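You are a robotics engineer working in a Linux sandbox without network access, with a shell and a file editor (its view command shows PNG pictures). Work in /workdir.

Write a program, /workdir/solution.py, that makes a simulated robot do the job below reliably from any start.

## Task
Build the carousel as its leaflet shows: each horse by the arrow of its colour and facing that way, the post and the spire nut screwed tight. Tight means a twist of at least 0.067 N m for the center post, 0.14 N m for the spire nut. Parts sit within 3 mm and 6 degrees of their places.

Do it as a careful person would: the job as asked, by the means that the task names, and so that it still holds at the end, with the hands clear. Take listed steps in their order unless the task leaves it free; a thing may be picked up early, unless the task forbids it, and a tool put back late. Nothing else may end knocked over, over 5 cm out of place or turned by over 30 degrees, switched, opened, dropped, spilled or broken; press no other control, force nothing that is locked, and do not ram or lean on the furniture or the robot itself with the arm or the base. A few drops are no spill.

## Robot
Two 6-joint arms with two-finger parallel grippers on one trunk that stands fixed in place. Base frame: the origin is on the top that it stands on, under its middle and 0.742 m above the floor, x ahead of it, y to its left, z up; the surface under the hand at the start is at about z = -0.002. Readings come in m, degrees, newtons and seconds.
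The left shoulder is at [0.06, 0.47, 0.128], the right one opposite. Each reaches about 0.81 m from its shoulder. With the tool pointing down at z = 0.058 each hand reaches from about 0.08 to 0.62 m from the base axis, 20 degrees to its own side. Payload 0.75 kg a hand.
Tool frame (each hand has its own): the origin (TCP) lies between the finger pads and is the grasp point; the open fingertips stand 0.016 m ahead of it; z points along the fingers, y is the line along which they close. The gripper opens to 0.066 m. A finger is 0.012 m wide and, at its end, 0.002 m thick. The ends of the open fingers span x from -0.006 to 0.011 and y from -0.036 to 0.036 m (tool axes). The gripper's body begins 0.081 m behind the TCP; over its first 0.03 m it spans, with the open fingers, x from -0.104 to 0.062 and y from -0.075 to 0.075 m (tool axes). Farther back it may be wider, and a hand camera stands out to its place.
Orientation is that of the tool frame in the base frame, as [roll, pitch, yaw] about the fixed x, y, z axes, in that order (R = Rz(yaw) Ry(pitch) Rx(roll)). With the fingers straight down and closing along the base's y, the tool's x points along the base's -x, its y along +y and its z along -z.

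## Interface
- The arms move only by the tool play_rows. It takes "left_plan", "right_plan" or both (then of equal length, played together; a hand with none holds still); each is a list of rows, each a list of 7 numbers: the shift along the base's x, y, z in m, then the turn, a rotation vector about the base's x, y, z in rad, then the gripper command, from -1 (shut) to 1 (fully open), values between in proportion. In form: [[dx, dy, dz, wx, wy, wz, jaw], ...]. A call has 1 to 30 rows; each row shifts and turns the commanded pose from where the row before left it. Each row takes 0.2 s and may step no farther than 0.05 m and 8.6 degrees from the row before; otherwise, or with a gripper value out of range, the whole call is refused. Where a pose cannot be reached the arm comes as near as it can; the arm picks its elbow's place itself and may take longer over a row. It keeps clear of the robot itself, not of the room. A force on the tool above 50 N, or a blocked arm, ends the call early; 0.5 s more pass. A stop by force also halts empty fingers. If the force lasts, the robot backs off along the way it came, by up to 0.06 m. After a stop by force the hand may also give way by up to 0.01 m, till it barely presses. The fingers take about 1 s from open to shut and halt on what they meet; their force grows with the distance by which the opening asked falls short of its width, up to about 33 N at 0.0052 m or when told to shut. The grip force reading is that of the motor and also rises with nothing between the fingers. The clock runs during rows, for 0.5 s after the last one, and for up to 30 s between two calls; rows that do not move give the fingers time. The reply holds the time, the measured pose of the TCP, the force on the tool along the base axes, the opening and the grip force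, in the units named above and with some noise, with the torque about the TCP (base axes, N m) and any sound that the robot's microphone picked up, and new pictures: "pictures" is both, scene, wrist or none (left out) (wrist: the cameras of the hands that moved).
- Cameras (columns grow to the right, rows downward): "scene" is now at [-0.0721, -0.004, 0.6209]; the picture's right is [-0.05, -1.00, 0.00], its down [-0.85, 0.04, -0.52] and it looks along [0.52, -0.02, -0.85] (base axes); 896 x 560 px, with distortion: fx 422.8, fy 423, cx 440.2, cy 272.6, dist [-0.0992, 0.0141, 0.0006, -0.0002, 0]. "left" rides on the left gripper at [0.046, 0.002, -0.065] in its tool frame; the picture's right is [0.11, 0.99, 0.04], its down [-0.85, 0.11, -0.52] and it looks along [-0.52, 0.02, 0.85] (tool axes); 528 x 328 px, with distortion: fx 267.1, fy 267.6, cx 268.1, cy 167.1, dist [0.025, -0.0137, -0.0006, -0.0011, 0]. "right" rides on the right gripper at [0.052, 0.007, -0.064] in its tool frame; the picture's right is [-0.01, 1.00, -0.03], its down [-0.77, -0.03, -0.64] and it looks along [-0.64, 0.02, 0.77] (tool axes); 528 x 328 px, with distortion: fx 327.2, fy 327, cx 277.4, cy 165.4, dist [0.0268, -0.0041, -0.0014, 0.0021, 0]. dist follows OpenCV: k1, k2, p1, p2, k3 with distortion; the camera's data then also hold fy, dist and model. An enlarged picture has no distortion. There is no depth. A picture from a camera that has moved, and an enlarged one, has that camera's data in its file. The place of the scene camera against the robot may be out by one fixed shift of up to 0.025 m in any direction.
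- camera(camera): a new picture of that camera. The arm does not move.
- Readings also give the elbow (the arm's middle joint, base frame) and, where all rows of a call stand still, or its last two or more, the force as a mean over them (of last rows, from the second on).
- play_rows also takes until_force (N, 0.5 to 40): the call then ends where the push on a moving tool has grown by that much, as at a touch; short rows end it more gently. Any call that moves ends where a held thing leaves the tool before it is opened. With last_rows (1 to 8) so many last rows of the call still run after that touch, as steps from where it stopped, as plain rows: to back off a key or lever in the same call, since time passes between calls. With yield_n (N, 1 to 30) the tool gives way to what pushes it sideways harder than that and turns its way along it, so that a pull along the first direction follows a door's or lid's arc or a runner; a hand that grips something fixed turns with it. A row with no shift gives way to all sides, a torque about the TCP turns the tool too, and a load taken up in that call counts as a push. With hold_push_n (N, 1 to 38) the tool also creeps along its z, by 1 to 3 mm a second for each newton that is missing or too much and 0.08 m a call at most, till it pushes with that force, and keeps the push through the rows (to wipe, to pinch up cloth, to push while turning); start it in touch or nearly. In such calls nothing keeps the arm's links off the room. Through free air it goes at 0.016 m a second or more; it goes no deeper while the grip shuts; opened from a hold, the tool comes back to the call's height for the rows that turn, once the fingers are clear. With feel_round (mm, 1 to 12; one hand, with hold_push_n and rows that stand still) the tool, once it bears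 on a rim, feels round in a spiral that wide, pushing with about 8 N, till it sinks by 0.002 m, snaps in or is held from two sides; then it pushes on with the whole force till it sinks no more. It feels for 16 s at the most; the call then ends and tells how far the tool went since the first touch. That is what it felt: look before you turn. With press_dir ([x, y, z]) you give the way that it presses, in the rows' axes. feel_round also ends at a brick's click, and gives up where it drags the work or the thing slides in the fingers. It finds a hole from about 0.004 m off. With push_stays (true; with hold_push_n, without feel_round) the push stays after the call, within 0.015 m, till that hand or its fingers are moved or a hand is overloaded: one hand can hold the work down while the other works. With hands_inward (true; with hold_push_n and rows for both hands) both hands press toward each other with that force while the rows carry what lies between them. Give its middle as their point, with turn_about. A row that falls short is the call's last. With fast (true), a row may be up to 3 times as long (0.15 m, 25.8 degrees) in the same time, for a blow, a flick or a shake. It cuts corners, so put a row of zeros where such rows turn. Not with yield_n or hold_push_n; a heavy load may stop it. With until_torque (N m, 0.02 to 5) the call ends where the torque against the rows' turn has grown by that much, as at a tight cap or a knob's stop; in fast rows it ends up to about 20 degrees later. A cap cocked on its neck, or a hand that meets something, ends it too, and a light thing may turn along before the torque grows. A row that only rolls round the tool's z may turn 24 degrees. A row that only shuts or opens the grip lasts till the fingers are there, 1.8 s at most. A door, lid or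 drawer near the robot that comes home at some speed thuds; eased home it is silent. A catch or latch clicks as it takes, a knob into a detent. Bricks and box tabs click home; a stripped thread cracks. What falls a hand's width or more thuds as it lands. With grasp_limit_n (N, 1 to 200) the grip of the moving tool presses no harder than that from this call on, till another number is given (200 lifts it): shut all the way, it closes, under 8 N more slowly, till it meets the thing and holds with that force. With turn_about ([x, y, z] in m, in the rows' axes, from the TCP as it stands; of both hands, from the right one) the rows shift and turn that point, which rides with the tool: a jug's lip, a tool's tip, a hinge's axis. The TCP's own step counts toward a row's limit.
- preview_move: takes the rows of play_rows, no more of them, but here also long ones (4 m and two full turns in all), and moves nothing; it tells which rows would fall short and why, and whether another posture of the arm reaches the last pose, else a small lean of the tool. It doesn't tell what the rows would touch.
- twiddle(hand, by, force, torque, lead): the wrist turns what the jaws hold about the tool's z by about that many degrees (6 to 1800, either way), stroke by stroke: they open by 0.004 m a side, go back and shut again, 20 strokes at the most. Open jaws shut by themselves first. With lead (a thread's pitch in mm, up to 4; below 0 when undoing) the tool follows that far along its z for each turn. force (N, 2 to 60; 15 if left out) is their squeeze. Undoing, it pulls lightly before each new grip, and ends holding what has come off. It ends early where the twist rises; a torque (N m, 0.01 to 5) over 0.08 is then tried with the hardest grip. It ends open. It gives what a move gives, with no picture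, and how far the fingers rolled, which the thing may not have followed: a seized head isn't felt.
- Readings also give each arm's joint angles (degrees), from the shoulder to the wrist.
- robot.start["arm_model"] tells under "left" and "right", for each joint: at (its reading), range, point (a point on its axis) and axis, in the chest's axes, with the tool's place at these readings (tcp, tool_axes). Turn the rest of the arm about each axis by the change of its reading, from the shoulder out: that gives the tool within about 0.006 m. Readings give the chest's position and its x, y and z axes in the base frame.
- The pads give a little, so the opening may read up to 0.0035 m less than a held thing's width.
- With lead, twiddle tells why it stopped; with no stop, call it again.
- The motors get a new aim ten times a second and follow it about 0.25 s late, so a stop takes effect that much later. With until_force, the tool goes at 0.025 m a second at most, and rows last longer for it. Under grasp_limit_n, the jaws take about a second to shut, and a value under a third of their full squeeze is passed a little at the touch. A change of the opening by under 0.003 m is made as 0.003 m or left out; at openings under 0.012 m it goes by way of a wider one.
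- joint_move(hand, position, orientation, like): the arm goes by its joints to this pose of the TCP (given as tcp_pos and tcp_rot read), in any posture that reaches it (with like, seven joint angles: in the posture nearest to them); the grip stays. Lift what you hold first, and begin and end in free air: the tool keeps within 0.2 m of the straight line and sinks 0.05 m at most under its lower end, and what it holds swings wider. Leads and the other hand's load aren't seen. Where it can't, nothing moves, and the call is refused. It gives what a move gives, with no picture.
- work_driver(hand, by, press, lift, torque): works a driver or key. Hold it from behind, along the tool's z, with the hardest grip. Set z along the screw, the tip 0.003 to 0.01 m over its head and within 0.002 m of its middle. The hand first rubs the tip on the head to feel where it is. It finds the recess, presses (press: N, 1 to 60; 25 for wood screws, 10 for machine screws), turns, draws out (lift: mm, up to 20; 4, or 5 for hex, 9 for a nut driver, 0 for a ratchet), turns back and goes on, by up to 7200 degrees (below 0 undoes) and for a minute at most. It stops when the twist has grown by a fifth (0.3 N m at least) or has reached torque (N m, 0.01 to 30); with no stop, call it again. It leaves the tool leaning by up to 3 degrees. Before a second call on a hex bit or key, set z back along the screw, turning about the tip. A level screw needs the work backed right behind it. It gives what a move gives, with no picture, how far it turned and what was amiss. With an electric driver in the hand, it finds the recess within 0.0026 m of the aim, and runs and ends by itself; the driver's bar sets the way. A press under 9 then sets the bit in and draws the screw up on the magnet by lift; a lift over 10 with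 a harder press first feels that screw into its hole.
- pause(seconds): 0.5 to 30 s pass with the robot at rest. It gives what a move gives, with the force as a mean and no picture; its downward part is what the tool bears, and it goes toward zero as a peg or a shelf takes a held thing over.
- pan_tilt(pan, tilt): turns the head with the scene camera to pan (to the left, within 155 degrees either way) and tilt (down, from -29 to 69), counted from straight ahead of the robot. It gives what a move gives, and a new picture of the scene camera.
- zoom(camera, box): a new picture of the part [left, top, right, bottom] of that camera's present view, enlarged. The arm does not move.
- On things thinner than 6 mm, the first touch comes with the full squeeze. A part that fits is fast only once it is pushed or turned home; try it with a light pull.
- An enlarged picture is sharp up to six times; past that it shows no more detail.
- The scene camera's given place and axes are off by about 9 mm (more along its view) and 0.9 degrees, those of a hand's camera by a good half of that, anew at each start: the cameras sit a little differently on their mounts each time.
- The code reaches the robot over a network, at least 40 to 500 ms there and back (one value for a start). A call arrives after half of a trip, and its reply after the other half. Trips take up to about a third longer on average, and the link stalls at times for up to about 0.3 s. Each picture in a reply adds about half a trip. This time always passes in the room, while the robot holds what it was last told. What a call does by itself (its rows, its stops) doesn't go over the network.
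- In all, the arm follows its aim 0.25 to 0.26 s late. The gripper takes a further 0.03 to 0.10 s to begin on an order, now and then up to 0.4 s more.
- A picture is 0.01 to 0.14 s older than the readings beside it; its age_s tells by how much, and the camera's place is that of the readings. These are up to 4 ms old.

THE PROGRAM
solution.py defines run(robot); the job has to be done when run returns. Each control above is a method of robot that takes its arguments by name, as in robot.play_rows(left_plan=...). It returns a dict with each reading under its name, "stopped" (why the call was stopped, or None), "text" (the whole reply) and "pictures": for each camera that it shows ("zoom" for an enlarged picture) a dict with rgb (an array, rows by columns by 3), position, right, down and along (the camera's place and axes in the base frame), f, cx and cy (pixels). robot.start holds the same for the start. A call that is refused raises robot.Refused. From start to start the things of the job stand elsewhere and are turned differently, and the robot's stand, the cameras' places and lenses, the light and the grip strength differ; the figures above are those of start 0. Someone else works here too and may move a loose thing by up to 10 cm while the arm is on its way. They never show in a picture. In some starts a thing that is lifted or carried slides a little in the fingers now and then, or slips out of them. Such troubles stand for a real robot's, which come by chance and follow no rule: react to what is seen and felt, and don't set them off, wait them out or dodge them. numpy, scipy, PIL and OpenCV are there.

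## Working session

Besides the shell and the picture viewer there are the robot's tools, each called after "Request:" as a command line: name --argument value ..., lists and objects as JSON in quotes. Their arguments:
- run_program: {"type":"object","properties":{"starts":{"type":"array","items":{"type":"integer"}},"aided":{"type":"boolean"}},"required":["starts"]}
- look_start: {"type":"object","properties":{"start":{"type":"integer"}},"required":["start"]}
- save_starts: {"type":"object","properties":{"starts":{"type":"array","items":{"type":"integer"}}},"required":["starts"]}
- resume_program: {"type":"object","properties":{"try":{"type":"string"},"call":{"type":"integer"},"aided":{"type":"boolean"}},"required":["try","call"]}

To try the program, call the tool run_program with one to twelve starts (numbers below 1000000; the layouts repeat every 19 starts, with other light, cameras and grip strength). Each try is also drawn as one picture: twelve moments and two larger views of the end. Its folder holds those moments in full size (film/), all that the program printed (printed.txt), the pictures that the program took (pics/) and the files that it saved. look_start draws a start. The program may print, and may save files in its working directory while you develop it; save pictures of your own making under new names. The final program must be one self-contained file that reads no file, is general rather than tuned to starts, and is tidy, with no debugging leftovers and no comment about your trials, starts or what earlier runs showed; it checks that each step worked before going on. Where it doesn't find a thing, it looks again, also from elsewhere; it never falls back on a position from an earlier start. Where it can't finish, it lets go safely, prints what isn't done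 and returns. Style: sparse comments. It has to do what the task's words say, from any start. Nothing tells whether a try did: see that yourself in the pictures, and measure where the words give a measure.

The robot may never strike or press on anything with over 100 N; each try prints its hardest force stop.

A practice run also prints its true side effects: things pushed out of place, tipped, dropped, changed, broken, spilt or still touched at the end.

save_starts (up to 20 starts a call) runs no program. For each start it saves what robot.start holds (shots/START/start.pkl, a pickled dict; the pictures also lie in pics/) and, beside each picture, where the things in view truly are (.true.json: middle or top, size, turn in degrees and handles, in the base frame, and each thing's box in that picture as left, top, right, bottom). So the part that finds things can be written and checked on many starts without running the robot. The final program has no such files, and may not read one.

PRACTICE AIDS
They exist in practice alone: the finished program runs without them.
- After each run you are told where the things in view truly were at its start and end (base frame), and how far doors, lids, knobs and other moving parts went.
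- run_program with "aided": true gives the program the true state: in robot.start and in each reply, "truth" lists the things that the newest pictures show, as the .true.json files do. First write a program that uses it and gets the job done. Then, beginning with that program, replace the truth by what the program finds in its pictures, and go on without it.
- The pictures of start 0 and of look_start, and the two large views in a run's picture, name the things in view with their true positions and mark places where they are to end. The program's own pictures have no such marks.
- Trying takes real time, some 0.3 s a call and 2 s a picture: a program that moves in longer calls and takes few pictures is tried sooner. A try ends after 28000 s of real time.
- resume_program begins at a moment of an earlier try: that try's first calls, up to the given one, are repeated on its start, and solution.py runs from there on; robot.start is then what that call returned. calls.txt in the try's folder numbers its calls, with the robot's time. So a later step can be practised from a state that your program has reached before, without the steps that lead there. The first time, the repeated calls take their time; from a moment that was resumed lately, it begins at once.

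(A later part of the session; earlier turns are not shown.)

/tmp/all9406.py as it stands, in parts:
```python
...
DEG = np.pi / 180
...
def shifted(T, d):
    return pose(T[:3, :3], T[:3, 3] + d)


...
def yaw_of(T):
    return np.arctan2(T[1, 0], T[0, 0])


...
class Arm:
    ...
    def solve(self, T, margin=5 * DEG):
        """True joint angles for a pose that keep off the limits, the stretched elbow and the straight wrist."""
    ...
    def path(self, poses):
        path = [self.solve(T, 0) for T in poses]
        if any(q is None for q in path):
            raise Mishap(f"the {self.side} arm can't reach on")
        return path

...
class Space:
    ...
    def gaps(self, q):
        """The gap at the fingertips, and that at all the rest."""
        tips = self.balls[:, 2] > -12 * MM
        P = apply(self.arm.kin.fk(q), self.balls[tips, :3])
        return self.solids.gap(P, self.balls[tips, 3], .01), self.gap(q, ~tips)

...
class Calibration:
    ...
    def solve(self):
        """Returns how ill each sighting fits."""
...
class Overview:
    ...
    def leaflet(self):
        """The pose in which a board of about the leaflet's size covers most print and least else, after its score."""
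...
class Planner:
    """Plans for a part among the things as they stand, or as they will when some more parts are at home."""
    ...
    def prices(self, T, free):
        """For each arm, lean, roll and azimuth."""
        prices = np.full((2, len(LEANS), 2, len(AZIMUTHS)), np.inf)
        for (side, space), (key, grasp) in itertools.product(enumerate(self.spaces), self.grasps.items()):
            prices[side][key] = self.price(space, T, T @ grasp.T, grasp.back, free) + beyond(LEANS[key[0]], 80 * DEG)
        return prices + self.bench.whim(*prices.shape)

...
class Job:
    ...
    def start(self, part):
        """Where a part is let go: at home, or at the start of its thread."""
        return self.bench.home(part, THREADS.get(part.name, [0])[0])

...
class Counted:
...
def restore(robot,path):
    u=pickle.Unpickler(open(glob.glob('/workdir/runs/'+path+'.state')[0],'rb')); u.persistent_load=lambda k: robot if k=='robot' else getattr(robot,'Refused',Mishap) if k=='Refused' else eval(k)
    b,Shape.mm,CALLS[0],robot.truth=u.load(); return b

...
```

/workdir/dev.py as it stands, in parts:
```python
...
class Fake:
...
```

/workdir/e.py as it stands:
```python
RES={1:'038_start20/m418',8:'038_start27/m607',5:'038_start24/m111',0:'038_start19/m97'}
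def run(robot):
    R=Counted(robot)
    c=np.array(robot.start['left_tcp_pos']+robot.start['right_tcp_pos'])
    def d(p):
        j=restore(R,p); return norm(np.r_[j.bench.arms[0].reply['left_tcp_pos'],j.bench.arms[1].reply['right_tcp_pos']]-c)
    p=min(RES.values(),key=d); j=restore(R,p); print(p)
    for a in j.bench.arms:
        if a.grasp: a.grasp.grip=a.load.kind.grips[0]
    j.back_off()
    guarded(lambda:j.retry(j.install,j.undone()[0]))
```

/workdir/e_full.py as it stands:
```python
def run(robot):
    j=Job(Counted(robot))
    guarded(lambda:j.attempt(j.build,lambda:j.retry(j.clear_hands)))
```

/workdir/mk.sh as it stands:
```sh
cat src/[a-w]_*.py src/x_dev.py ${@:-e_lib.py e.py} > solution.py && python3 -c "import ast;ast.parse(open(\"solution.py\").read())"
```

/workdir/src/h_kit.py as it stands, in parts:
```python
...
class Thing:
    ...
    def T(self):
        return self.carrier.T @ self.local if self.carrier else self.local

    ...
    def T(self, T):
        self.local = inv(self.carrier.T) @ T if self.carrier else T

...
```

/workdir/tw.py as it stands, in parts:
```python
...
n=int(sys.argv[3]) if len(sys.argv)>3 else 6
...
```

```bash
cd /workdir; python3 lg.py 041 '*' -b | cut -c1-300; python3 lg.py 042 '*' -b| cut -c1-300; cat tw.py; for s in 22 26 28 31; do echo == $s; python3 tw.py 038 $s 4; done
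```

```text
##041_start24 post:2.6l62 (6) st10/120 scr -.1 [.11 .13 .21]
##042_start19 (4) st30/90 scr -.6 [.09 .06 .08]
import sys,re,glob
# tw.py RUN START [n]: last n strokes of each screwing: twists | miss at the end | height
n=int(sys.argv[3]) if len(sys.argv)>3 else 6
for f in sorted(glob.glob('/workdir/runs/%03d_start%s/trace.txt'%(int(sys.argv[1]),sys.argv[2]))):
  rows=[];cur=[];on=False
  for l in open(f):
    t=re.sub(' +',' ',l).split(None,1)[1].strip() if ' ' in l else ''; k=t.split()[0] if t else ''; B=re.findall(r'\[(.*?)\]',t)
    if k=='strokes': on=True; head=f.split('/')[-2]+' '+' '.join(t.split()[2:]); rows=[]; cur=[]
    if not on: continue
    if k=='turn': cur.append('%3d'%(100*float(t.split()[-3]))); miss=' '.join('%.0f'%float(x) for x in B[0].split())
    if k=='spun' and abs(float(t.split()[-1]))>1.5: cur.append('s%.0f'%float(t.split()[-1]))
    if k=='off' and max(abs(float(x)) for x in B[0].split())>2.5: cur.append('o'+','.join('%.0f'%float(x) for x in B[0].split()[:2]))
    if k=='gauge' and cur: rows.append(' '.join(cur)+' | '+miss+' | h%s'%B[2].split()[2]); cur=[]
    if k in('screwed','MISHAP'): rows.append(' '.join(cur)); print(head); print('\n'.join(r for r in rows[-n:] if r)); on=False
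== 22
038_start22 0 [ 20. 0. 172.5 67.5]
-12  -4 -12  -8  -2  -3  -6 -11 | 0 -1 0 | h0.23
  3  -6   0  -3  -7  -4  -1  -3 | 1 0 0 | h-0.17
-11   0 -11  -8  -1  -4  -4  -6 | 1 0 -2 | h-0.51
 -9  -6  -3  -3  19  25
038_start22 0 [ 20. 0. 172.5 67.5]
  1  -9  -6  -8  -2  -3  -1   0 | 0 -1 0 | h0.61
 -2  -8 -12 -13  -5   0   1   0 | 0 -1 -1 | h0.31
  1   3  -4 -11   5   5   8  13 | 0 -1 1 | h0.04
 23  27  30
== 26
038_start26 0 [ 30. 0. 165. 75.]
-15 -14 -17 -12  -9 -10 -11 | -0 -1 -1 | h0.44
-11 -11 -16 -16  -8  -8 -13 | -0 -1 1 | h-0.03
 -9 -11   7   3   1   1  10 | -0 -1 -3 | h-0.1
038_start26 0 [ 30. 0. 165. 75.]
 -3  -4  -8  -9  -6  -7 -11 | 1 -0 -3 | h0.36
 -8  -8  -8  -7 -13 -15   5 | 1 0 -1 | h0.1
 -3   6  12   7  22   4 o3,0 | 1 2 -2 | h0.07
== 28
038_start28 1 [ 10. 0. 307.5 165. ]
  5   0   9   2   1  -3   1   1   2   0   0 | 3 0 -3 | h0.04
  3   2   4   3   5  -2  -2   1   6   4   4 | 2 0 -2 | h-0.37
  4   8   2  10   7  14  16  11  12   9  14 | 0 1 -4 | h-0.52
038_start28 1 [ 10. 0. 307.5 172.5]
  3  -6  -3   0  -2  -1   3   3  -6   3  -3 | 1 0 -1 | h0.83
  4   1   3   5   2   2   5   1  -1   1  -3 | 1 0 -2 | h0.4
  1   4  -2   2   6   2   0  -3   2   4  -2 | 1 1 -1 | h-0.03
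  5   2   9  18  23  23  30
== 31
038_start31 1 [ 10. 0. 315. 172.5]
 -7  -3  -6  -7  -8  -4   0  -4 -12  -6  -6 | 2 1 -1 | h1.23
 -6  -9  -9  -7  -7 -10   0  -2  -2  -6   2 | 2 1 0 | h0.87
-11 -12 -13 -15 -11  -8  -6  -5   0   6  13 | 3 0 -3 | h0.41
  4  30
038_start31 1 [ 20. 0. 307.5 180. ]
-11  -5  -6 -10  -8   2  -3   8   7  11 | -1 2 -1 | h0.68
 -7 -10  -9 -16 -11  -6 -12 -11   9   0 | 0 2 1 | h0.27
 -1 -10 -11 -16 -10 -20 -13  -4  -5   8 | 0 1 0 | h-0.07
 -5  -4  -1   8  21  33
```

```bash
cd /workdir && cp e_full.py e.py && sh mk.sh && python3 -c "import ast;ast.parse(open('solution.py').read())" && du -sh runs && df -h . | tail -1
```

```text
16G	runs
/dev/vda        252G   18G   65G  22% /
```

Request:
run_program --starts '[57,58,59,60,61,62,63,64,65,66,67,71]' --aided true

```text
start 57: the program ran to its end; ended at 1966 s after 1268 calls; force stops 0; side effects: none; picture: runs/044_start57/film.png
truly, at the start (base frame, m): carousel base middle [0.336, 0.009, 0.034], turned -102.0 degrees; white carousel horse middle [0.153, 0.357, 0.056], turned 9.0 degrees; blue carousel horse middle [0.183, 0.171, 0.056], turned 9.0 degrees; yellow carousel horse middle [0.161, 0.311, 0.056], turned 9.0 degrees; black carousel horse middle [0.19, 0.124, 0.056], turned 9.0 degrees; pink carousel horse middle [0.168, 0.264, 0.056], turned 9.0 degrees; green carousel horse middle [0.175, 0.217, 0.056], turned 9.0 degrees; mirror drum middle [0.35, 0.308, 0.051], turned -136.0 degrees; ceiling disc middle [0.325, -0.194, 0.015], turned -78.0 degrees; striped canopy middle [0.317, -0.417, 0.021], turned 33.0 degrees; canopy collar middle [0.494, -0.195, 0.004], turned 9.0 degrees; center post middle [0.289, 0.183, 0.093], turned 150.0 degrees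; spire nut middle [0.469, -0.127, 0.009], turned 145.0 degrees; post holder middle [0.289, 0.183, 0.014], turned -92.0 degrees; horse holder middle [0.17, 0.24, 0.008], turned -81.0 degrees; carousel leaflet middle [0.632, -0.068, 0.127], turned -80.0 degrees
truly, at the end (base frame, m): carousel base middle [0.336, 0.006, 0.034], turned -109.0 degrees; white carousel horse middle [0.276, -0.003, 0.097], turned -79.0 degrees; blue carousel horse middle [0.312, -0.042, 0.097], turned -19.0 degrees; yellow carousel horse middle [0.364, -0.031, 0.097], turned 42.0 degrees; black carousel horse middle [0.38, 0.02, 0.097], turned 101.0 degrees; pink carousel horse middle [0.344, 0.06, 0.097], turned 160.0 degrees; green carousel horse middle [0.292, 0.048, 0.097], turned -139.0 degrees; mirror drum middle [0.328, 0.009, 0.111], turned -99.0 degrees; ceiling disc middle [0.328, 0.009, 0.17], turned -170.0 degrees; striped canopy middle [0.328, 0.008, 0.192], turned 16.0 degrees; canopy collar middle [0.327, 0.008, 0.22], turned -52.0 degrees; center post middle [0.328, 0.009, 0.147], turned -99.0 degrees; spire nut middle [0.328, 0.009, 0.246], turned 80.0 degrees; horse holder middle [0.17, 0.241, 0.008], turned -81.0 degrees; post holder middle [0.289, 0.183, 0.014], turned -92.0 degrees
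The carousel is built.

start 58: the program ran to its end; ended at 2087 s after 1167 calls; force stops 0; side effects: none; picture: runs/044_start58/film.png
truly, at the start (base frame, m): carousel base middle [0.338, 0.01, 0.035], turned -89.0 degrees; white carousel horse middle [0.092, 0.215, 0.057], turned 29.0 degrees; blue carousel horse middle [0.069, 0.257, 0.057], turned 29.0 degrees; yellow carousel horse middle [0.138, 0.132, 0.057], turned 29.0 degrees; black carousel horse middle [0.161, 0.09, 0.057], turned 34.0 degrees; pink carousel horse middle [0.115, 0.173, 0.057], turned 26.0 degrees; green carousel horse middle [0.185, 0.049, 0.057], turned 29.0 degrees; mirror drum middle [0.382, 0.205, 0.052], turned -72.0 degrees; ceiling disc middle [0.231, -0.216, 0.016], turned -71.0 degrees; striped canopy middle [0.443, -0.319, 0.021], turned 85.0 degrees; canopy collar middle [0.405, -0.179, 0.005], turned -85.0 degrees; center post middle [0.316, 0.181, 0.094], turned -23.0 degrees; spire nut middle [0.474, 0.12, 0.009], turned -89.0 degrees; post holder middle [0.316, 0.181, 0.015], turned -71.0 degrees; horse holder middle [0.125, 0.152, 0.008], turned -61.0 degrees; carousel leaflet middle [0.622, 0.081, 0.141], turned -84.0 degrees
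truly, at the end (base frame, m): carousel base middle [0.34, -0.006, 0.035], turned -147.0 degrees; white carousel horse middle [0.287, 0.025, 0.099], turned -117.0 degrees; blue carousel horse middle [0.291, -0.029, 0.099], turned -57.0 degrees; yellow carousel horse middle [0.339, -0.053, 0.099], turned 3.0 degrees; black carousel horse middle [0.384, -0.023, 0.099], turned 63.0 degrees; pink carousel horse middle [0.38, 0.032, 0.099], turned 124.0 degrees; green carousel horse middle [0.331, 0.055, 0.099], turned -177.0 degrees; mirror drum middle [0.336, 0.001, 0.113], turned 140.0 degrees; ceiling disc middle [0.336, 0.001, 0.172], turned 48.0 degrees; striped canopy middle [0.335, 0.001, 0.194], turned -2.0 degrees; canopy collar middle [0.336, 0.001, 0.223], turned 146.0 degrees; center post middle [0.335, 0.001, 0.149], turned -35.0 degrees; spire nut middle [0.335, 0.001, 0.249], turned -158.0 degrees; post holder middle [0.316, 0.181, 0.015], turned -71.0 degrees
The carousel is built.

start 59: the program ran to its end; ended at 1907 s after 1163 calls; force stops 0; side effects: none; picture: runs/044_start59/film.png
truly, at the start (base frame, m): carousel base middle [0.257, -0.096, 0.026], turned -87.0 degrees; white carousel horse middle [0.123, 0.07, 0.047], turned -2.0 degrees; blue carousel horse middle [0.132, 0.3, 0.047], turned -2.0 degrees; yellow carousel horse middle [0.126, 0.162, 0.047], turned -2.0 degrees; black carousel horse middle [0.13, 0.254, 0.047], turned 2.0 degrees; pink carousel horse middle [0.128, 0.208, 0.047], turned -2.0 degrees; green carousel horse middle [0.125, 0.116, 0.047], turned -2.0 degrees; mirror drum middle [0.36, 0.065, 0.042], turned 68.0 degrees; ceiling disc middle [0.24, -0.282, 0.007], turned -73.0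 degrees; striped canopy middle [0.245, -0.526, 0.012], turned 71.0 degrees; canopy collar middle [0.352, -0.173, -0.004], turned 111.0 degrees; center post middle [0.223, 0.105, 0.083], turned 3.0 degrees; spire nut middle [0.376, -0.122, 0.001], turned -89.0 degrees; post holder middle [0.223, 0.105, 0.006], turned -42.0 degrees; horse holder middle [0.126, 0.185, -0.001], turned -92.0 degrees; carousel leaflet middle [0.586, -0.043, 0.119], turned -73.0 degrees
truly, at the end (base frame, m): carousel base middle [0.256, -0.092, 0.026], turned -91.0 degrees; white carousel horse middle [0.203, -0.118, 0.087], turned -60.0 degrees; pink carousel horse middle [0.246, -0.04, 0.087], turned 179.0 degrees; green carousel horse middle [0.202, -0.067, 0.087], turned -122.0 degrees; ceiling disc middle [0.248, -0.092, 0.158], turned -136.0 degrees; striped canopy middle [0.248, -0.092, 0.179], turned 146.0 degrees; canopy collar middle [0.247, -0.092, 0.207], turned 47.0 degrees; spire nut middle [0.247, -0.092, 0.232], turned 178.0 degrees
The carousel is built.

start 60: the program ran to its end; ended at 1998 s after 1184 calls; force stops 0; side effects: none; picture: runs/044_start60/film.png
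truly, at the start (base frame, m): carousel base middle [0.295, 0.047, 0.025], turned -74.0 degrees; white carousel horse middle [0.231, 0.245, 0.045], turned -3.0 degrees; blue carousel horse middle [0.236, 0.289, 0.045], turned -5.0 degrees; yellow carousel horse middle [0.244, 0.377, 0.045], turned -5.0 degrees; black carousel horse middle [0.24, 0.333, 0.045], turned -5.0 degrees; pink carousel horse middle [0.227, 0.201, 0.045], turned -5.0 degrees; green carousel horse middle [0.248, 0.421, 0.045], turned -5.0 degrees; mirror drum middle [0.451, 0.077, 0.041], turned -114.0 degrees; ceiling disc middle [0.427, -0.279, 0.007], turned -157.0 degrees; striped canopy middle [0.118, -0.233, 0.012], turned 159.0 degrees; canopy collar middle [0.466, 0.023, -0.003], turned 154.0 degrees; center post middle [0.327, 0.266, 0.08], turned -41.0 degrees; spire nut middle [0.457, -0.061, 0.001], turned -78.0 degrees; post holder middle [0.327, 0.266, 0.006], turned -124.0 degrees; horse holder middle [0.236, 0.311, 0.0], turned -95.0 degrees; carousel leaflet middle [0.635, 0.067, 0.126], turned -98.0 degrees
truly, at the end (base frame, m): carousel base middle [0.296, 0.045, 0.025], turned -74.0 degrees; white carousel horse middle [0.255, 0.006, 0.084], turned -44.0 degrees; blue carousel horse middle [0.303, -0.005, 0.084], turned 16.0 degrees; yellow carousel horse middle [0.338, 0.032, 0.084], turned 76.0 degrees; black carousel horse middle [0.323, 0.079, 0.084], turned 135.0 degrees; pink carousel horse middle [0.274, 0.091, 0.084], turned -165.0 degrees; green carousel horse middle [0.24, 0.054, 0.084], turned -104.0 degrees; mirror drum middle [0.289, 0.042, 0.097], turned -128.0 degrees; ceiling disc middle [0.288, 0.042, 0.152], turned 164.0 degrees; striped canopy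 middle [0.289, 0.042, 0.172], turned 88.0 degrees; canopy collar middle [0.289, 0.043, 0.199], turned 150.0 degrees; center post middle [0.289, 0.043, 0.13], turned -78.0 degrees; spire nut middle [0.289, 0.043, 0.223], turned -88.0 degrees; horse holder middle [0.235, 0.313, 0.0], turned -95.0 degrees; post holder middle [0.327, 0.266, 0.006], turned -124.0 degrees
Trying again: the disc jams.
The carousel is built.

start 61: the program ran to its end; ended at 2169 s after 1122 calls; force stops 0; side effects: none; picture: runs/044_start61/film.png
truly, at the start (base frame, m): carousel base middle [0.175, -0.004, 0.03], turned -79.0 degrees; white carousel horse middle [-0.008, 0.284, 0.052], turned 33.0 degrees; blue carousel horse middle [-0.034, 0.323, 0.052], turned 33.0 degrees; yellow carousel horse middle [0.018, 0.245, 0.052], turned 33.0 degrees; black carousel horse middle [0.043, 0.206, 0.052], turned 33.0 degrees; pink carousel horse middle [0.069, 0.167, 0.052], turned 33.0 degrees; green carousel horse middle [0.095, 0.128, 0.052], turned 33.0 degrees; mirror drum middle [0.247, 0.197, 0.047], turned 56.0 degrees; ceiling disc middle [0.345, -0.417, 0.011], turned -92.0 degrees; striped canopy middle [0.212, -0.189, 0.017], turned -15.0 degrees; canopy collar middle [0.424, -0.252, 0.0], turned -41.0 degrees; center post middle [0.313, 0.12, 0.089], turned 76.0 degrees; spire nut middle [0.368, -0.106, 0.005], turned -42.0 degrees; post holder middle [0.313, 0.12, 0.01], turned -82.0 degrees; carousel leaflet middle [0.497, 0.08, 0.121], turned -77.0 degrees; horse holder middle [0.029, 0.225, 0.004], turned -57.0 degrees
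truly, at the end (base frame, m): carousel base middle [0.17, 0.001, 0.03], turned -102.0 degrees; white carousel horse middle [0.112, -0.016, 0.093], turned -69.0 degrees; blue carousel horse middle [0.153, -0.05, 0.093], turned -12.0 degrees; yellow carousel horse middle [0.203, -0.032, 0.093], turned 48.0 degrees; black carousel horse middle [0.212, 0.021, 0.093], turned 109.0 degrees; mirror drum middle [0.162, 0.002, 0.106], turned -2.0 degrees; ceiling disc middle [0.162, 0.003, 0.165], turned -83.0 degrees; striped canopy middle [0.162, 0.002, 0.187], turned -39.0 degrees; canopy collar middle [0.162, 0.002, 0.215], turned -46.0 degrees; center post middle [0.162, 0.002, 0.142], turned 175.0 degrees; spire nut middle [0.162, 0.002, 0.24], turned 117.0 degrees
The carousel is built.

start 62: the program ran to its end; ended at 2322 s after 1213 calls; force stops 0; side effects: none; picture: runs/044_start62/film.png
truly, at the start (base frame, m): carousel base middle [0.323, -0.043, 0.03], turned -85.0 degrees; white carousel horse middle [0.28, 0.321, 0.052], turned -9.0 degrees; blue carousel horse middle [0.252, 0.14, 0.052], turned -12.0 degrees; yellow carousel horse middle [0.266, 0.23, 0.052], turned -9.0 degrees; black carousel horse middle [0.259, 0.185, 0.052], turned -9.0 degrees; pink carousel horse middle [0.246, 0.095, 0.052], turned -9.0 degrees; green carousel horse middle [0.273, 0.276, 0.052], turned -9.0 degrees; mirror drum middle [0.382, -0.174, 0.047], turned 51.0 degrees; ceiling disc middle [0.259, -0.483, 0.012], turned -93.0 degrees; striped canopy middle [0.171, -0.236, 0.017], turned -61.0 degrees; canopy collar middle [0.254, -0.34, 0.001], turned 137.0 degrees; center post middle [0.434, 0.094, 0.087], turned -143.0 degrees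; spire nut middle [0.312, -0.187, 0.006], turned 36.0 degrees; horse holder middle [0.261, 0.208, 0.004], turned -99.0 degrees; post holder middle [0.434, 0.094, 0.01], turned -103.0 degrees; carousel leaflet middle [0.604, -0.036, 0.133], turned -98.0 degrees
truly, at the end (base frame, m): carousel base middle [0.307, -0.02, 0.03], turned -110.0 degrees; white carousel horse middle [0.249, -0.027, 0.091], turned -81.0 degrees; blue carousel horse middle [0.283, -0.066, 0.091], turned -21.0 degrees; green carousel horse middle [0.265, 0.022, 0.091], turned -140.0 degrees; mirror drum middle [0.299, -0.017, 0.105], turned -14.0 degrees; ceiling disc middle [0.3, -0.016, 0.162], turned -22.0 degrees; striped canopy middle [0.3, -0.017, 0.183], turned -152.0 degrees; canopy collar middle [0.3, -0.017, 0.211], turned 31.0 degrees; center post middle [0.299, -0.017, 0.139], turned -80.0 degrees; spire nut middle [0.299, -0.017, 0.235], turned -174.0 degrees; horse holder middle [0.26, 0.207, 0.004], turned -99.0 degrees
Trying again: the left arm was stopped in row 13 (left hand): the held thing left the tool; the commanded pose is now the measured one.
The carousel is built.

start 63: the program ran to its end; ended at 2208 s after 1325 calls; force stops 0; side effects: none; picture: runs/044_start63/film.png
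truly, at the start (base frame, m): carousel base middle [0.312, -0.016, 0.027], turned -76.0 degrees; white carousel horse middle [0.226, 0.307, 0.048], turned -5.0 degrees; blue carousel horse middle [0.23, 0.353, 0.048], turned -5.0 degrees; yellow carousel horse middle [0.234, 0.398, 0.048], turned -5.0 degrees; black carousel horse middle [0.218, 0.217, 0.048], turned -5.0 degrees; pink carousel horse middle [0.222, 0.262, 0.048], turned -10.0 degrees; green carousel horse middle [0.214, 0.172, 0.048], turned -5.0 degrees; mirror drum middle [0.087, 0.064, 0.043], turned -174.0 degrees; ceiling disc middle [0.261, -0.196, 0.008], turned -73.0 degrees; striped canopy middle [0.53, -0.439, 0.013], turned 110.0 degrees; canopy collar middle [0.331, -0.359, -0.002], turned 59.0 degrees; center post middle [0.322, 0.16, 0.083], turned 33.0 degrees; spire nut middle [0.455, -0.052, 0.002], turned -157.0 degrees; post holder middle [0.322, 0.16, 0.007], turned -91.0 degrees; horse holder middle [0.223, 0.285, 0.001], turned -95.0 degrees; carousel leaflet middle [0.595, 0.053, 0.126], turned -81.0 degrees
truly, at the end (base frame, m): carousel base middle [0.308, -0.001, 0.027], turned -107.0 degrees; white carousel horse middle [0.25, -0.011, 0.087], turned -77.0 degrees; blue carousel horse middle [0.286, -0.048, 0.087], turned -16.0 degrees; green carousel horse middle [0.264, 0.038, 0.087], turned -137.0 degrees; ceiling disc middle [0.3, 0.002, 0.157], turned 70.0 degrees; striped canopy middle [0.3, 0.001, 0.178], turned 50.0 degrees; canopy collar middle [0.3, 0.001, 0.206], turned -89.0 degrees; center post middle [0.3, 0.002, 0.135], turned -118.0 degrees; spire nut middle [0.3, 0.002, 0.23], turned 36.0 degrees; horse holder middle [0.222, 0.286, 0.001], turned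 -95.0 degrees
Trying again: no hand can bring the nut to its place.
Trying again: no hand can bring the nut to its place.
Trying again: no hand can bring the nut to its place.
The carousel is built.

start 64: the program ran to its end; ended at 1983 s after 1237 calls; force stops 0; side effects: none; picture: runs/044_start64/film.png
truly, at the start (base frame, m): carousel base middle [0.323, 0.012, 0.027], turned -80.0 degrees; white carousel horse middle [0.202, 0.382, 0.048], turned -2.0 degrees; blue carousel horse middle [0.194, 0.152, 0.048], turned -2.0 degrees; yellow carousel horse middle [0.2, 0.336, 0.048], turned -2.0 degrees; black carousel horse middle [0.197, 0.244, 0.048], turned -2.0 degrees; pink carousel horse middle [0.195, 0.198, 0.048], turned -2.0 degrees; green carousel horse middle [0.199, 0.29, 0.048], turned -2.0 degrees; mirror drum middle [0.18, 0.01, 0.043], turned -159.0 degrees; ceiling disc middle [0.323, -0.163, 0.008], turned -90.0 degrees; striped canopy middle [0.1, -0.287, 0.014], turned 29.0 degrees; canopy collar middle [0.275, -0.323, -0.002], turned 36.0 degrees; center post middle [0.345, 0.163, 0.084], turned -50.0 degrees; spire nut middle [0.441, -0.029, 0.002], turned -88.0 degrees; post holder middle [0.345, 0.163, 0.007], turned -82.0 degrees; horse holder middle [0.196, 0.267, 0.001], turned -92.0 degrees; carousel leaflet middle [0.609, 0.104, 0.122], turned -85.0 degrees
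truly, at the end (base frame, m): carousel base middle [0.38, 0.019, 0.027], turned -89.0 degrees; white carousel horse middle [0.328, -0.01, 0.088], turned -59.0 degrees; blue carousel horse middle [0.375, -0.033, 0.088], turned 2.0 degrees; yellow carousel horse middle [0.418, -0.005, 0.088], turned 61.0 degrees; black carousel horse middle [0.416, 0.047, 0.088], turned 121.0 degrees; pink carousel horse middle [0.369, 0.07, 0.088], turned -179.0 degrees; green carousel horse middle [0.326, 0.042, 0.088], turned -118.0 degrees; mirror drum middle [0.372, 0.018, 0.101], turned -68.0 degrees; ceiling disc middle [0.373, 0.018, 0.159], turned 169.0 degrees; striped canopy middle [0.372, 0.018, 0.18], turned -61.0 degrees; canopy collar middle [0.372, 0.018, 0.208], turned -28.0 degrees; center post middle [0.372, 0.018, 0.136], turned -104.0 degrees; spire nut middle [0.372, 0.018, 0.232], turned 169.0 degrees; horse holder middle [0.195, 0.268, 0.001], turned -92.0 degrees
Trying again: the base isn't where it was.
The carousel is built.

start 65: the program ran to its end; ended at 1718 s after 1080 calls; force stops 0; side effects: none; picture: runs/044_start65/film.png
truly, at the start (base frame, m): carousel base middle [0.29, -0.084, 0.027], turned -86.0 degrees; white carousel horse middle [0.164, 0.109, 0.049], turned 2.0 degrees; blue carousel horse middle [0.162, 0.157, 0.049], turned 6.0 degrees; yellow carousel horse middle [0.158, 0.298, 0.049], turned 2.0 degrees; black carousel horse middle [0.156, 0.345, 0.049], turned 2.0 degrees; pink carousel horse middle [0.159, 0.251, 0.049], turned 2.0 degrees; green carousel horse middle [0.161, 0.204, 0.049], turned 2.0 degrees; mirror drum middle [0.375, 0.094, 0.044], turned -173.0 degrees; ceiling disc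 middle [0.252, -0.305, 0.008], turned -95.0 degrees; striped canopy middle [0.334, -0.48, 0.013], turned 74.0 degrees; canopy collar middle [0.361, -0.324, -0.003], turned 70.0 degrees; center post middle [0.304, 0.063, 0.085], turned 77.0 degrees; spire nut middle [0.415, -0.186, 0.001], turned -13.0 degrees; post holder middle [0.304, 0.063, 0.006], turned -70.0 degrees; carousel leaflet middle [0.597, -0.1, 0.122], turned -76.0 degrees; horse holder middle [0.158, 0.227, 0.0], turned -88.0 degrees
truly, at the end (base frame, m): carousel base middle [0.295, -0.082, 0.027], turned -94.0 degrees; white carousel horse middle [0.239, -0.107, 0.09], turned -64.0 degrees; pink carousel horse middle [0.289, -0.029, 0.09], turned 177.0 degrees; green carousel horse middle [0.241, -0.054, 0.09], turned -123.0 degrees; ceiling disc middle [0.286, -0.082, 0.162], turned -149.0 degrees; striped canopy middle [0.286, -0.082, 0.184], turned 94.0 degrees; canopy collar middle [0.286, -0.082, 0.213], turned -16.0 degrees; spire nut middle [0.286, -0.082, 0.238], turned -143.0 degrees; horse holder middle [0.157, 0.229, 0.0], turned -88.0 degrees
The carousel is built.

start 66: the program ran to its end; ended at 2099 s after 1089 calls; force stops 0; side effects: none; picture: runs/044_start66/film.png
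truly, at the start (base frame, m): carousel base middle [0.313, -0.109, 0.032], turned -77.0 degrees; white carousel horse middle [0.211, 0.227, 0.053], turned -20.0 degrees; blue carousel horse middle [0.195, 0.184, 0.053], turned -20.0 degrees; yellow carousel horse middle [0.164, 0.098, 0.053], turned -20.0 degrees; black carousel horse middle [0.148, 0.055, 0.053], turned -21.0 degrees; pink carousel horse middle [0.18, 0.141, 0.053], turned -20.0 degrees; green carousel horse middle [0.227, 0.27, 0.053], turned -20.0 degrees; mirror drum middle [0.372, 0.283, 0.048], turned -40.0 degrees; ceiling disc middle [0.443, -0.381, 0.014], turned -84.0 degrees; striped canopy middle [0.279, -0.284, 0.019], turned 76.0 degrees; canopy collar middle [0.405, -0.225, 0.003], turned 47.0 degrees; center post middle [0.387, 0.079, 0.089], turned -13.0 degrees; spire nut middle [0.46, 0.018, 0.007], turned 20.0 degrees; post holder middle [0.387, 0.079, 0.012], turned -103.0 degrees; horse holder middle [0.186, 0.163, 0.006], turned -110.0 degrees; carousel leaflet middle [0.62, -0.075, 0.13], turned -98.0 degrees
truly, at the end (base frame, m): carousel base middle [0.313, -0.109, 0.032], turned -77.0 degrees; white carousel horse middle [0.268, -0.147, 0.093], turned -50.0 degrees; blue carousel horse middle [0.318, -0.161, 0.093], turned 13.0 degrees; yellow carousel horse middle [0.355, -0.125, 0.093], turned 73.0 degrees; black carousel horse middle [0.343, -0.075, 0.093], turned 132.0 degrees; pink carousel horse middle [0.293, -0.06, 0.093], turned -169.0 degrees; green carousel horse middle [0.256, -0.096, 0.093], turned -107.0 degrees; mirror drum middle [0.305, -0.111, 0.106], turned 51.0 degrees; ceiling disc middle [0.305, -0.111, 0.163], turned -61.0 degrees; striped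 canopy middle [0.306, -0.111, 0.185], turned 91.0 degrees; canopy collar middle [0.305, -0.111, 0.213], turned -31.0 degrees; center post middle [0.305, -0.111, 0.141], turned -179.0 degrees; spire nut middle [0.305, -0.111, 0.237], turned -169.0 degrees
The carousel is built.

start 67: the program ran to its end; ended at 2010 s after 1224 calls; force stops 0; side effects: none; picture: runs/044_start67/film.png
truly, at the start (base frame, m): carousel base middle [0.277, -0.019, 0.029], turned -91.0 degrees; white carousel horse middle [0.18, 0.231, 0.049], turned -7.0 degrees; blue carousel horse middle [0.197, 0.359, 0.049], turned -7.0 degrees; yellow carousel horse middle [0.175, 0.188, 0.049], turned -7.0 degrees; black carousel horse middle [0.186, 0.274, 0.049], turned -14.0 degrees; pink carousel horse middle [0.192, 0.317, 0.049], turned -7.0 degrees; green carousel horse middle [0.169, 0.146, 0.049], turned -7.0 degrees; mirror drum middle [0.427, 0.409, 0.045], turned -136.0 degrees; ceiling disc middle [0.282, -0.45, 0.012], turned -107.0 degrees; striped canopy middle [0.159, -0.197, 0.017], turned -92.0 degrees; canopy collar middle [0.412, -0.021, 0.002], turned 7.0 degrees; center post middle [0.316, 0.19, 0.083], turned -71.0 degrees; spire nut middle [0.303, -0.129, 0.006], turned 121.0 degrees; post holder middle [0.316, 0.19, 0.01], turned -69.0 degrees; horse holder middle [0.182, 0.253, 0.005], turned -97.0 degrees; carousel leaflet middle [0.584, -0.053, 0.121], turned -93.0 degrees
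truly, at the end (base frame, m): carousel base middle [0.279, -0.019, 0.029], turned -94.0 degrees; white carousel horse middle [0.228, -0.041, 0.087], turned -64.0 degrees; green carousel horse middle [0.23, 0.008, 0.087], turned -124.0 degrees; ceiling disc middle [0.27, -0.019, 0.153], turned -19.0 degrees; striped canopy middle [0.271, -0.019, 0.173], turned -142.0 degrees; canopy collar middle [0.271, -0.019, 0.199], turned -59.0 degrees; center post middle [0.271, -0.019, 0.132], turned -161.0 degrees; spire nut middle [0.271, -0.019, 0.222], turned -91.0 degrees; horse holder middle [0.181, 0.254, 0.005], turned -97.0 degrees; post holder middle [0.316, 0.19, 0.011], turned -69.0 degrees
The carousel is built.

start 71: the program ran to its end; ended at 2221 s after 1069 calls; force stops 0; side effects: none; picture: runs/044_start71/film.png
truly, at the start (base frame, m): carousel base middle [0.174, -0.08, 0.028], turned 77.0 degrees; white carousel horse middle [0.237, -0.252, 0.049], turned 175.0 degrees; blue carousel horse middle [0.229, -0.341, 0.049], turned 175.0 degrees; yellow carousel horse middle [0.233, -0.296, 0.049], turned 177.0 degrees; black carousel horse middle [0.222, -0.43, 0.049], turned 175.0 degrees; pink carousel horse middle [0.218, -0.475, 0.049], turned 175.0 degrees; green carousel horse middle [0.225, -0.386, 0.049], turned 173.0 degrees; mirror drum middle [0.093, -0.223, 0.044], turned -112.0 degrees; ceiling disc middle [0.236, 0.145, 0.01], turned 78.0 degrees; striped canopy middle [0.403, 0.333, 0.015], turned 33.0 degrees; canopy collar middle [0.102, 0.212, -0.001], turned -102.0 degrees; center post middle [0.005, -0.136, 0.084], turned 48.0 degrees; spire nut middle [0.076, 0.066, 0.004], turned 6.0 degrees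; horse holder middle [0.229, -0.364, 0.002], turned 85.0 degrees; post holder middle [0.005, -0.136, 0.008], turned 68.0 degrees
truly, at the end (base frame, m): carousel base middle [0.174, -0.078, 0.028], turned 71.0 degrees; yellow carousel horse middle [0.147, -0.043, 0.088], turned -138.0 degrees; black carousel horse middle [0.132, -0.092, 0.088], turned -79.0 degrees; ceiling disc middle [0.181, -0.081, 0.157], turned 133.0 degrees; striped canopy middle [0.181, -0.081, 0.178], turned 43.0 degrees; canopy collar middle [0.181, -0.081, 0.205], turned -48.0 degrees; center post middle [0.182, -0.081, 0.135], turned -82.0 degrees; spire nut middle [0.182, -0.081, 0.229], turned -138.0 degrees; horse holder middle [0.228, -0.363, 0.002], turned 85.0 degrees
The carousel is built.
```

```bash
cd /workdir; python3 lg.py 044 '*' -b | sed -e 's/[a-z]*@[0-9]* //g' | cut -c1-330; grep -n -B12 -A22 "left the tool" runs/044_start62/trace.txt | cut -c1-150 | head -48
```

```text
##044_start57 chi13 chi30 1.004  nut:3.3r90 (5) st30/90 scr -.6 [.03 .05 .09] post(13)nut:3.3r90 green(7)g#229 54/56/0(-0 1 0 0 0 -9) nut:3.3r90 nut:3.3r90 (4) st30/68 scr .1 [.08 .07 .14] nut(37)@1260
##044_start58 chi13 chi22 1.009  nut:5.3l90 (4) st30/90 scr -.3 [-.10 .10 .11] post(12)nut:5.3l90 nut:5.3l90 nut:5.3l90 (4) st40/83 scr -.5 [.15 .15 SPUN] nut(25)@1159
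##044_start59 chi2 chi20 1.004  (5) st0/150 scr -.0 [.16 .11 .20] post(10)g#188 59/56/52(0 0 -2 -1 -1 8) blue:3.4l0R blue(8)g#322 9/66/61(-2 2 -0 2 1 0) (4) st10/142 scr .1 [.10 .06 .29] nut(17)@1155
##044_start60 chi6 chi48 1.011  nut -9,-9,-2/44 nut:4.9r90 (4) st20/104 scr -.8 [.07 .09 .08] post(12)nut:4.9r90 pink(6)yellow(7)white(6)nut:4.9r90
 c743 MISHAP the disc jams | disc(6)nut:4.9r90 (4) st20/105 scr .3 [.03 .12 .27] nut(21)@1176
##044_start61 chi11 chi36 1.004  nut 16,7,-1/43 (5) st20/127 scr .0 [.10 .16 .16] post(12)blue:3.8l30 (4) st20/90 scr -.2 [.14 .15 .19] nut(23)@1113
##044_start62 chi8 chi34 1.005  nut:8.4r105
 c93 REPLY stopped in row 13 (left hand): the held thing left the tool; the commanded pose is now the measured one |
 c93 MISHAP the left arm was stopped in row 13 (left hand): the held thing left the tool; the commanded pose is now the measured one | (4) st20/90 scr -.4 [.10 .16 .23] post(12)nut:7.9r90 yellow(6)nut:7.5r90R (4) st30/97 m#338 71/85(-3 3 0) scr .0 [.08 .21 .41] nut(27)@1204
##044_start63 chi14 chi41 1.005  nut 3,-15,-2/43 nut:7.4r90 (5) st20/90 scr -.1 [-.07 -.02 .29] post(14)nut:8.0r90 blue:3.4l20R blue(8)nut:8.3r90 collar@844
 c851 MISHAP no hand can bring the nut to its place |
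 c857 MISHAP no hand can bring the nut to its place |
 c863 MISHAP no hand can bring the nut to its place | nut:10.7r90 (4) st40/60 scr .0 [.08 .03 .03] nut(40)@1317
##044_start64 chi12 chi37 1.009  nut 17,-4,-3/43 nut:8.9r90R m#55 7/9(1 1 -1)
 c116 MISHAP the base isn't where it was | (5) st30/90 scr -.2 [.03 .04 .10] post(14)g#213 55/60/0(-0 1 0 0 -0 -9) (6) st30/67 scr .2 [.16 .17 .21] nut(30)@1229
##044_start65 chi7 chi24 1.004  nut:2.5r75 (4) st10/136 scr -.3 [.14 .09 .11] post(9)nut:2.5r75 nut:2.5r75 nut:2.5r75 (4) st20/120 scr -.1 [.25 .25 .32] nut(16)@1072
##044_start66 chi9 chi81 1.004  nut:11.6l105 (4) st10/143 scr -.3 [.06 .16 .22] post(9)nut:11.8l105 white(7)drum:3.4l62 nut:11.8l105 nut:11.9l105 (4) st10/143 scr .2 [.12 .18 .36] nut(18)@1081
##044_start67 chi16 chi72 1.012  nut -10,-3,-2/43 nut:6.7r105 (5) st20/97 scr -.6 [.01 .05 .28] post(12)nut:6.7r105 blue:3.3l20R blue(11)nut:6.7r105 nut:6.7r105 (4) st30/106 scr .1 [.14 .10 .16] nut(22)@1216
##044_start71 chi7 chi29 1.004  nut:3.0l50 (4) st0/150 scr -.2 [.16 .13 .21] post(8)nut:3.5l50 nut:3.5l50 nut:3.7l50 (4) st10/150 scr .2 [.14 .09 .45] nut(16)@1060
71-c75   match collar [#45 0.89 n115 st0] [ 255.1  -338.     -4.67] yaw -0
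72-c75 plan collar 0.54 right lean 20 
73-c77   match nut [#46 0.85 n203 st0] [ 298.33 -195.66    5.45] yaw -144
74-c77 plan nut 8.42 right lean 105 
75-c79   spun [#47 0.96 n242 st0] 0.96 -0.01
76-c80   match base [#48 0.91 n330 st0] [311.99 -41.11  54.26] yaw 36
77-c80   arrows [3 1 2 3 4 5] [1.45 0.51 1.27 0.76 1.73 1.21] 0
78-c81   match holder [#49 0.62 n138 st0] [429.82  98.27  -4.67] yaw 78
79-c82   match post [#50 0.89 n163 st0] [430.66  98.13   1.17] yaw 78
80-c82 plan post 0.28 left lean 30 
81-c86   locate [#51 0.71 0.88 n249 st0] [-0.99  0.27  0.74  0.03 -0.18  0.  ] [ 0.35 -0.38  0.29]
82-c92   gap 15.2 [-0.77 -0.48 -0.19 -0.01  0.17 -0.54]
83:c93 REPLY stopped in row 13 (left hand): the held thing left the tool; the commanded pose is now the measured one
84:c93 MISHAP the left arm was stopped in row 13 (left hand): the held thing left the tool; the commanded pose is now the measured one
85-c101   spun [#52 0.96 n242 st0] 0.96 0.00
86-c102   match base [#53 0.92 n331 st0] [311.99 -41.11  54.26] yaw 36
87-c102   arrows [3 1 2 3 4 5] [1.47 0.51 1.28 0.77 1.72 1.2 ] 0
88-c103   match post [#54 0.89 n163 st0] [429.61  97.11   1.3 ] yaw 78
89-c103   seated post [ 0.46 -0.64 -0.  ] [0.]
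90-c103 plan post 0.36 left lean 30 
91-c107   locate [#55 0.78 0.90 n262 st1] [-0.72 -0.31  0.86  0.02 -0.18  0.  ] [ 0.52  0.26 -0.21]
92-c111   gap 15.2 [ 0.61 -0.73  1.12 -0.29 -0.25  0.17]
93-c115   marks [#56 0.92 0.87 n411 st1] [ 0.03 -0.68 -0.  ] [-0.05  0.73 -0.1 ] [-0.04 -0.45 -0.26]
94-c119   marks [#57 0.93 0.83 0.00 n379 st1] [0.04 0.01 0.01] [-0.02 -0.04  0.09] [-0.01  0.48 -0.09] [0. 0. 0.]
95-c119   gauge [#58 0.95 0.89 0.85 n228 st3] [-0.15  0.21  0.47  0.18 -0.08  0.  ] at [-0.13 -0.44 27.37] tilt 0.7
96-c130   marks [#59 0.92 0.81 0.79 n323 st2] [-0.    0.01 -0.  ] [ 0.04 -0.03 -0.05] [0.03 0.11 0.04] [-0.84  1.2  -0.18]
97-c130   gauge [#60 0.96 0.83 0.83 n229 st1] [ 0.34  0.03  0.36  0.1  -0.11  0.  ] at [-0.51  0.18  3.54] tilt 0.0
98-c133   marks [#61 0.91 0.82 n307 st0] [-0.04 -0.08  0.01] [-0. -0. -0.] [-0.   -0.03  0.04]
99-c133   gauge [#62 0.98 0.82 n163 st1] [ 0.    0.06 -0.66 -0.22  0.03 -0.  ] at [-0.1  -0.38  0.65] tilt 0.3
100-c139   marks [#63 0.92 0.80 0.00 n376 st0] [ 0.01 -0.01 -0.01] [ 0.01 -0.01 -0.03] [0.02 0.03 0.04] [0. 0. 0.]
101-c139   gauge [#64 0.97 0.83 0.81 n314 st4] [ 0.16  0.45 -1.6   0.3  -0.13  0.  ] at [ 0.06  0.07 -0.95] tilt 0.2
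102-c139 strokes 1.86 1 [ 20.   0. 285. 195.]
103-c144   marks [#65 0.91 0.86 n385 st1] [0.38 0.55 0.02] [-0.4   0.15 -0.13] [ 0.1  -0.01 -0.61]
104-c149   marks [#66 0.93 0.85 0.88 n446 st1] [ 0.06 -0.03 -0.  ] [-0.02 -0.02  0.02] [0.14 0.57 0.15] [-0.21  0.07 -0.11]
105-c149   gauge [#67 0.92 0.88 0.81 n509 st2] [-0.12 -0.02 -0.03 -0.03  0.13 -0.  ] at [-0.06  0.05  3.42] tilt 0.1
106-c157   turn [-1.08  0.12 -0.7 ] tw -0.05 gap 15.2
```

```bash
cd /workdir && for s in 57 58 63 67 60; do python3 tw.py 044 $s 7 | awk '/start/{n++} n==2'; done; cat > chk.py <<'E'
from dev import *
for d in sorted(glob.glob('runs/%s_start*'%sys.argv[1])):
    s=int(d.split('start')[1]); R=Counted(Fake(s%19))
    if not os.path.exists(d+'/nut.state'): print(s,'no nut'); continue
    j=restore(R,d[5:]+'/nut'); t=R.truth; z=lambda n:t[n]['foot_top_z']
    if len(sys.argv)>2: print(t['spire nut']); break
    print(s,'nut-collar %.1f'%(1000*(z('spire nut')[0]-z('canopy collar')[1])),'post-drum %.1f'%(1000*(z('center post')[0]-z('mirror drum')[0])),' '.join('%.1f'%(1000*(z(n)[0]-z('mirror drum')[0])) for n in t if n.endswith('horse')))
E
python3 chk.py 044; python3 chk.py 044 x
```

```text
044_start57 0 [ 30. 0. 157.5 90. ]
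 -6  -7  -1  -7   2 | 3 1 -0 | h0.95
 -7 -10 -10  -9  -8 | 3 -0 -2 | h0.73
 -8 -12 -19 -12  -4 | 3 -0 -0 | h0.48
-11  -4  -8 -10 -10 | 3 -0 -1 | h0.23
 -4  -2  -9   4   9 | 3 -0 0 | h0.15
 15   9   8   7  14 s-2 | 1 -2 -3 | h0.11
044_start58 0 [ 40. 0. 157.5 75. ]
-13 -10  -3  -6   0   8 | 1 -1 -1 | h1.01
-10  -5 -15  -7  -2   4 | 3 -2 1 | h0.88
-23 -22 -16 -16  -6 -11 | 2 -2 1 | h0.54
-28 -27 -19 -16  -7 -14 | 2 -2 -0 | h0.23
-18 -17 -20  -5 -13   4 | 1 -2 1 | h-0.18
 -8  -8  -4  -9   8  17 | 2 -2 -0 | h-0.48
 -2 s-2  15  15 s-13
044_start63 1 [ 40. 0. 300. 240.]
 -4 -10 -12 -18 | -1 3 1 | h0.55
 -5 -12  -8   0 | -0 3 -1 | h0.39
 -7 -11 -16 -15 | -1 3 -1 | h0.24
-24  -7 -16 -15 | -1 3 0 | h0.1
 12   9  26   5 | -2 4 -0 | h0.
 16   8   3 s-3   3 | -1 6 -1 | h0.04
044_start67 1 [ 30. 0. 307.5 202.5]
  2  -7  -3   0  -9   9   4   1 | 1 1 -0 | h1.17
  5   5  -1   0  -5   2   6   6 | 1 0 -2 | h0.8
  7  -5  -6  -5 -10 -12  -8   0 | 2 1 0 | h0.52
 10   7  -1  -3   2  13   5  14 | 1 1 0 | h0.35
 -5   1   1   2  -5   5   8   9 | 1 1 1 | h0.13
 10   8  10   5   9  14 s-2  10  16 | 1 -1 -1 | h0.15
044_start60 0 [ 20. 0. 165. 60.]
 -5  -4  -2   0   2  -4  -1  -4 | -0 -1 -1 | h1.76
  0  -5   0  -4  -6  -4   0  -9 | -0 -1 -2 | h1.48
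  1  -1  -3  -5  -4 -11  -2  -4 | 0 -1 -1 | h1.19
 -3  -1  -2  -3  -3  -1   2   4 | -0 -1 -2 | h0.87
 -4  -2  -4  -9  -5  -5  -4  -6 | -0 -1 0 | h0.6
  0  -4   1  -7  -6   1  -1  -5 | 1 -0 -0 | h0.27
 -4   0  -3  -6  -5   3  12  27
57 nut-collar 0.0 post-drum 0.0 -11.0 -11.0 -11.0 -11.0 -11.0 -11.0
58 nut-collar 0.0 post-drum 0.0 -11.0 -11.0 -11.0 -11.0 -11.0 -11.0
59 nut-collar 0.0 post-drum 0.0 -11.0 -11.0 -11.0 -11.0 -11.0 -11.0
60 nut-collar 0.0 post-drum 0.0 -10.0 -10.0 -10.0 -10.0 -10.0 -10.0
61 nut-collar 0.0 post-drum 0.0 -11.0 -11.0 -11.0 -11.0 -11.0 -11.0
62 nut-collar 0.0 post-drum 0.0 -10.0 -10.0 -10.0 -10.0 -10.0 -10.0
63 nut-collar 0.0 post-drum 0.0 -10.0 -10.0 -10.0 -10.0 -10.0 -10.0
64 nut-collar 0.0 post-drum 0.0 -10.0 -10.0 -10.0 -10.0 -10.0 -10.0
65 nut-collar 0.0 post-drum 0.0 -10.0 -10.0 -10.0 -10.0 -10.0 -10.0
66 nut-collar 0.0 post-drum 0.0 -10.0 -10.0 -10.0 -10.0 -10.0 -10.0
67 nut-collar 0.0 post-drum 0.0 -10.0 -10.0 -10.0 -10.0 -10.0 -10.0
71 nut-collar 0.0 post-drum 0.0 -10.0 -10.0 -10.0 -10.0 -10.0 -10.0
{'name': 'spire nut', 'centre': [0.328, 0.009, 0.246], 'size': [0.024, 0.024, 0.038], 'yaw': 80.0, 'tilt': 0, 'foot_top_z': [0.227, 0.265]}
```

```bash
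cd /workdir && cat > t.py <<'E'
from dev import *
s=63
for m in ('cal','post','drum','m851'):
    j=restore(Counted(Fake(s%19)),f'044_start{s}/{m}'); b=j.bench; p=b.things['nut']; b.failures=0
    if not p.found: continue
    print(m,p.T[:3,3]*1000,p.T[:3,2],b.table*1000,j.base.T[:3,3]*1000,yaw_of(j.base.T)/DEG,b.leaflet.T[:2,3]*1000)
    P=Planner(b,p,j.parts[:-1]); g=j.start(p); a,c=P.prices(p.T,0),P.prices(g.T,g.free)
    for side in (0,1):
        print(' pick',side,a[side].min((1,2)).round(1)); print(' put ',side,c[side].min((1,2)).round(1))
    if m=='m851':
        for key,gr in P.grasps.items():
            tool=p.T@gr.T; sp=P.spaces[1]
            if key[0]==8 and key[1]==0 and tool[2,2]<-.5:
                qs=[sp.arm.solve(T) for T in (tool,shifted(tool,.015*Z),tool@gr.back)]
                if qs[0] is not None: print('  ',key,np.round(qs[0]/DEG),[None if q is None else np.round(np.array(sp.gaps(q))*1000,1) for q in qs])
E
python3 t.py; grep -n "match nut" runs/044_start63/trace.txt | cut -c1-120 | head -20
```

```text
post [479.12 -59.24   1.27] [-0.93  0.35 -0.15] -9.407412494329122 [309.95 -18.89  49.12] 37.317766168656846 [505.06  31.35]
 pick 0 [inf inf inf inf inf inf inf inf inf inf inf]
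 put  0 [inf inf 2.1 0.7 0.4 0.5 0.8 1.2 1.8 5.2 inf]
 pick 1 [inf inf inf inf inf inf inf inf 6.3 inf inf]
 put  1 [inf 3.6 0.9 0.4 0.6 0.8 0.8 1.2 1.7 5.2 inf]
drum [479.12 -59.24   1.27] [-0.93  0.35 -0.15] -9.407412494329122 [310.11 -17.85  49.12] 36.004217092635635 [505.06  31.35]
 pick 0 [inf inf inf inf inf inf inf inf inf inf inf]
 put  0 [inf inf 2.  0.7 0.4 0.5 0.8 1.2 1.7 5.2 inf]
 pick 1 [inf inf inf inf inf inf inf inf 6.4 inf inf]
 put  1 [inf 3.9 0.9 0.5 0.3 0.5 0.8 1.2 1.7 5.2 inf]
m851 [479.12 -59.24   1.27] [-0.93  0.35 -0.15] -9.407412494329122 [311.06 -16.55  49.12] 35.74337368657849 [505.06  31.35]
 pick 0 [inf inf inf inf inf inf inf inf inf inf inf]
 put  0 [inf inf 2.  0.7 0.4 0.5 0.8 1.2 1.7 5.2 inf]
 pick 1 [inf inf inf inf inf inf inf inf inf inf inf]
 put  1 [inf 4.1 0.9 0.6 0.5 0.5 0.8 1.2 1.7 5.2 inf]
   (8, 0, 20) [  43.   35.   87.   13.   28. -128.] [array([ -5.5, -15.5]), array([  9.5, -15.7]), array([ 10. , -18.7])]
   (8, 0, 21) [  45.   38.   80.    3.   39. -119.] [array([ -3.6, -22.2]), array([ 10. , -22.6]), array([ 10. , -35.7])]
   (8, 0, 22) [  46.   41.   71.   -3.   50. -113.] [array([ -1.5, -18.3]), array([ 10. , -28.7]), array([ 10. , -28.7])]
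   (8, 0, 23) [  47.   46.   61.   -6.   63. -111.] [array([  0.8, -27.5]), array([ 10. , -32.3]), array([ 10., -30.])]
   (8, 0, 24) [  48.   53.   48.   -9.   77. -109.] [array([  3.2, -27.1]), array([ 10. , -33.5]), array([ 10. , -29.5])]
69:c74   match nut [#44 0.83 n166 st0] [479.12 -59.24   1.27] yaw -20
73:c78   match nut [#46 0.83 n165 st0] [479.7  -59.29   0.67] yaw -20
381:c363   match nut [#164 0.83 n166 st0] [479.61 -59.29   0.75] yaw -20
467:c543   match nut [#232 0.84 n125 st0] [479.91 -59.31   0.46] yaw -20
548:c718   match nut [#298 0.83 n115 st0] [479.71 -59.24   0.71] yaw -20
550:c720   match nut [#299 0.84 n115 st0] [479.7  -59.25   0.71] yaw -20
574:c767   match nut [#317 0.00 n0 st0] [479.12 -59.24   1.27] yaw -20
593:c813   match nut [#332 0.00 n0 st0] [479.12 -59.24   1.27] yaw -20
611:c851   match nut [#346 0.00 n0 st0] [479.12 -59.24   1.27] yaw -20
616:c857   match nut [#349 0.00 n0 st0] [479.12 -59.24   1.27] yaw -20
621:c863   match nut [#352 0.00 n0 st0] [479.12 -59.24   1.27] yaw -20
626:c869   match nut [#355 0.00 n0 st0] [479.12 -59.24   1.27] yaw -20
989:c1323   match nut [#519 0.83 n155 st1] [303.25   0.55 211.43] yaw -26
```

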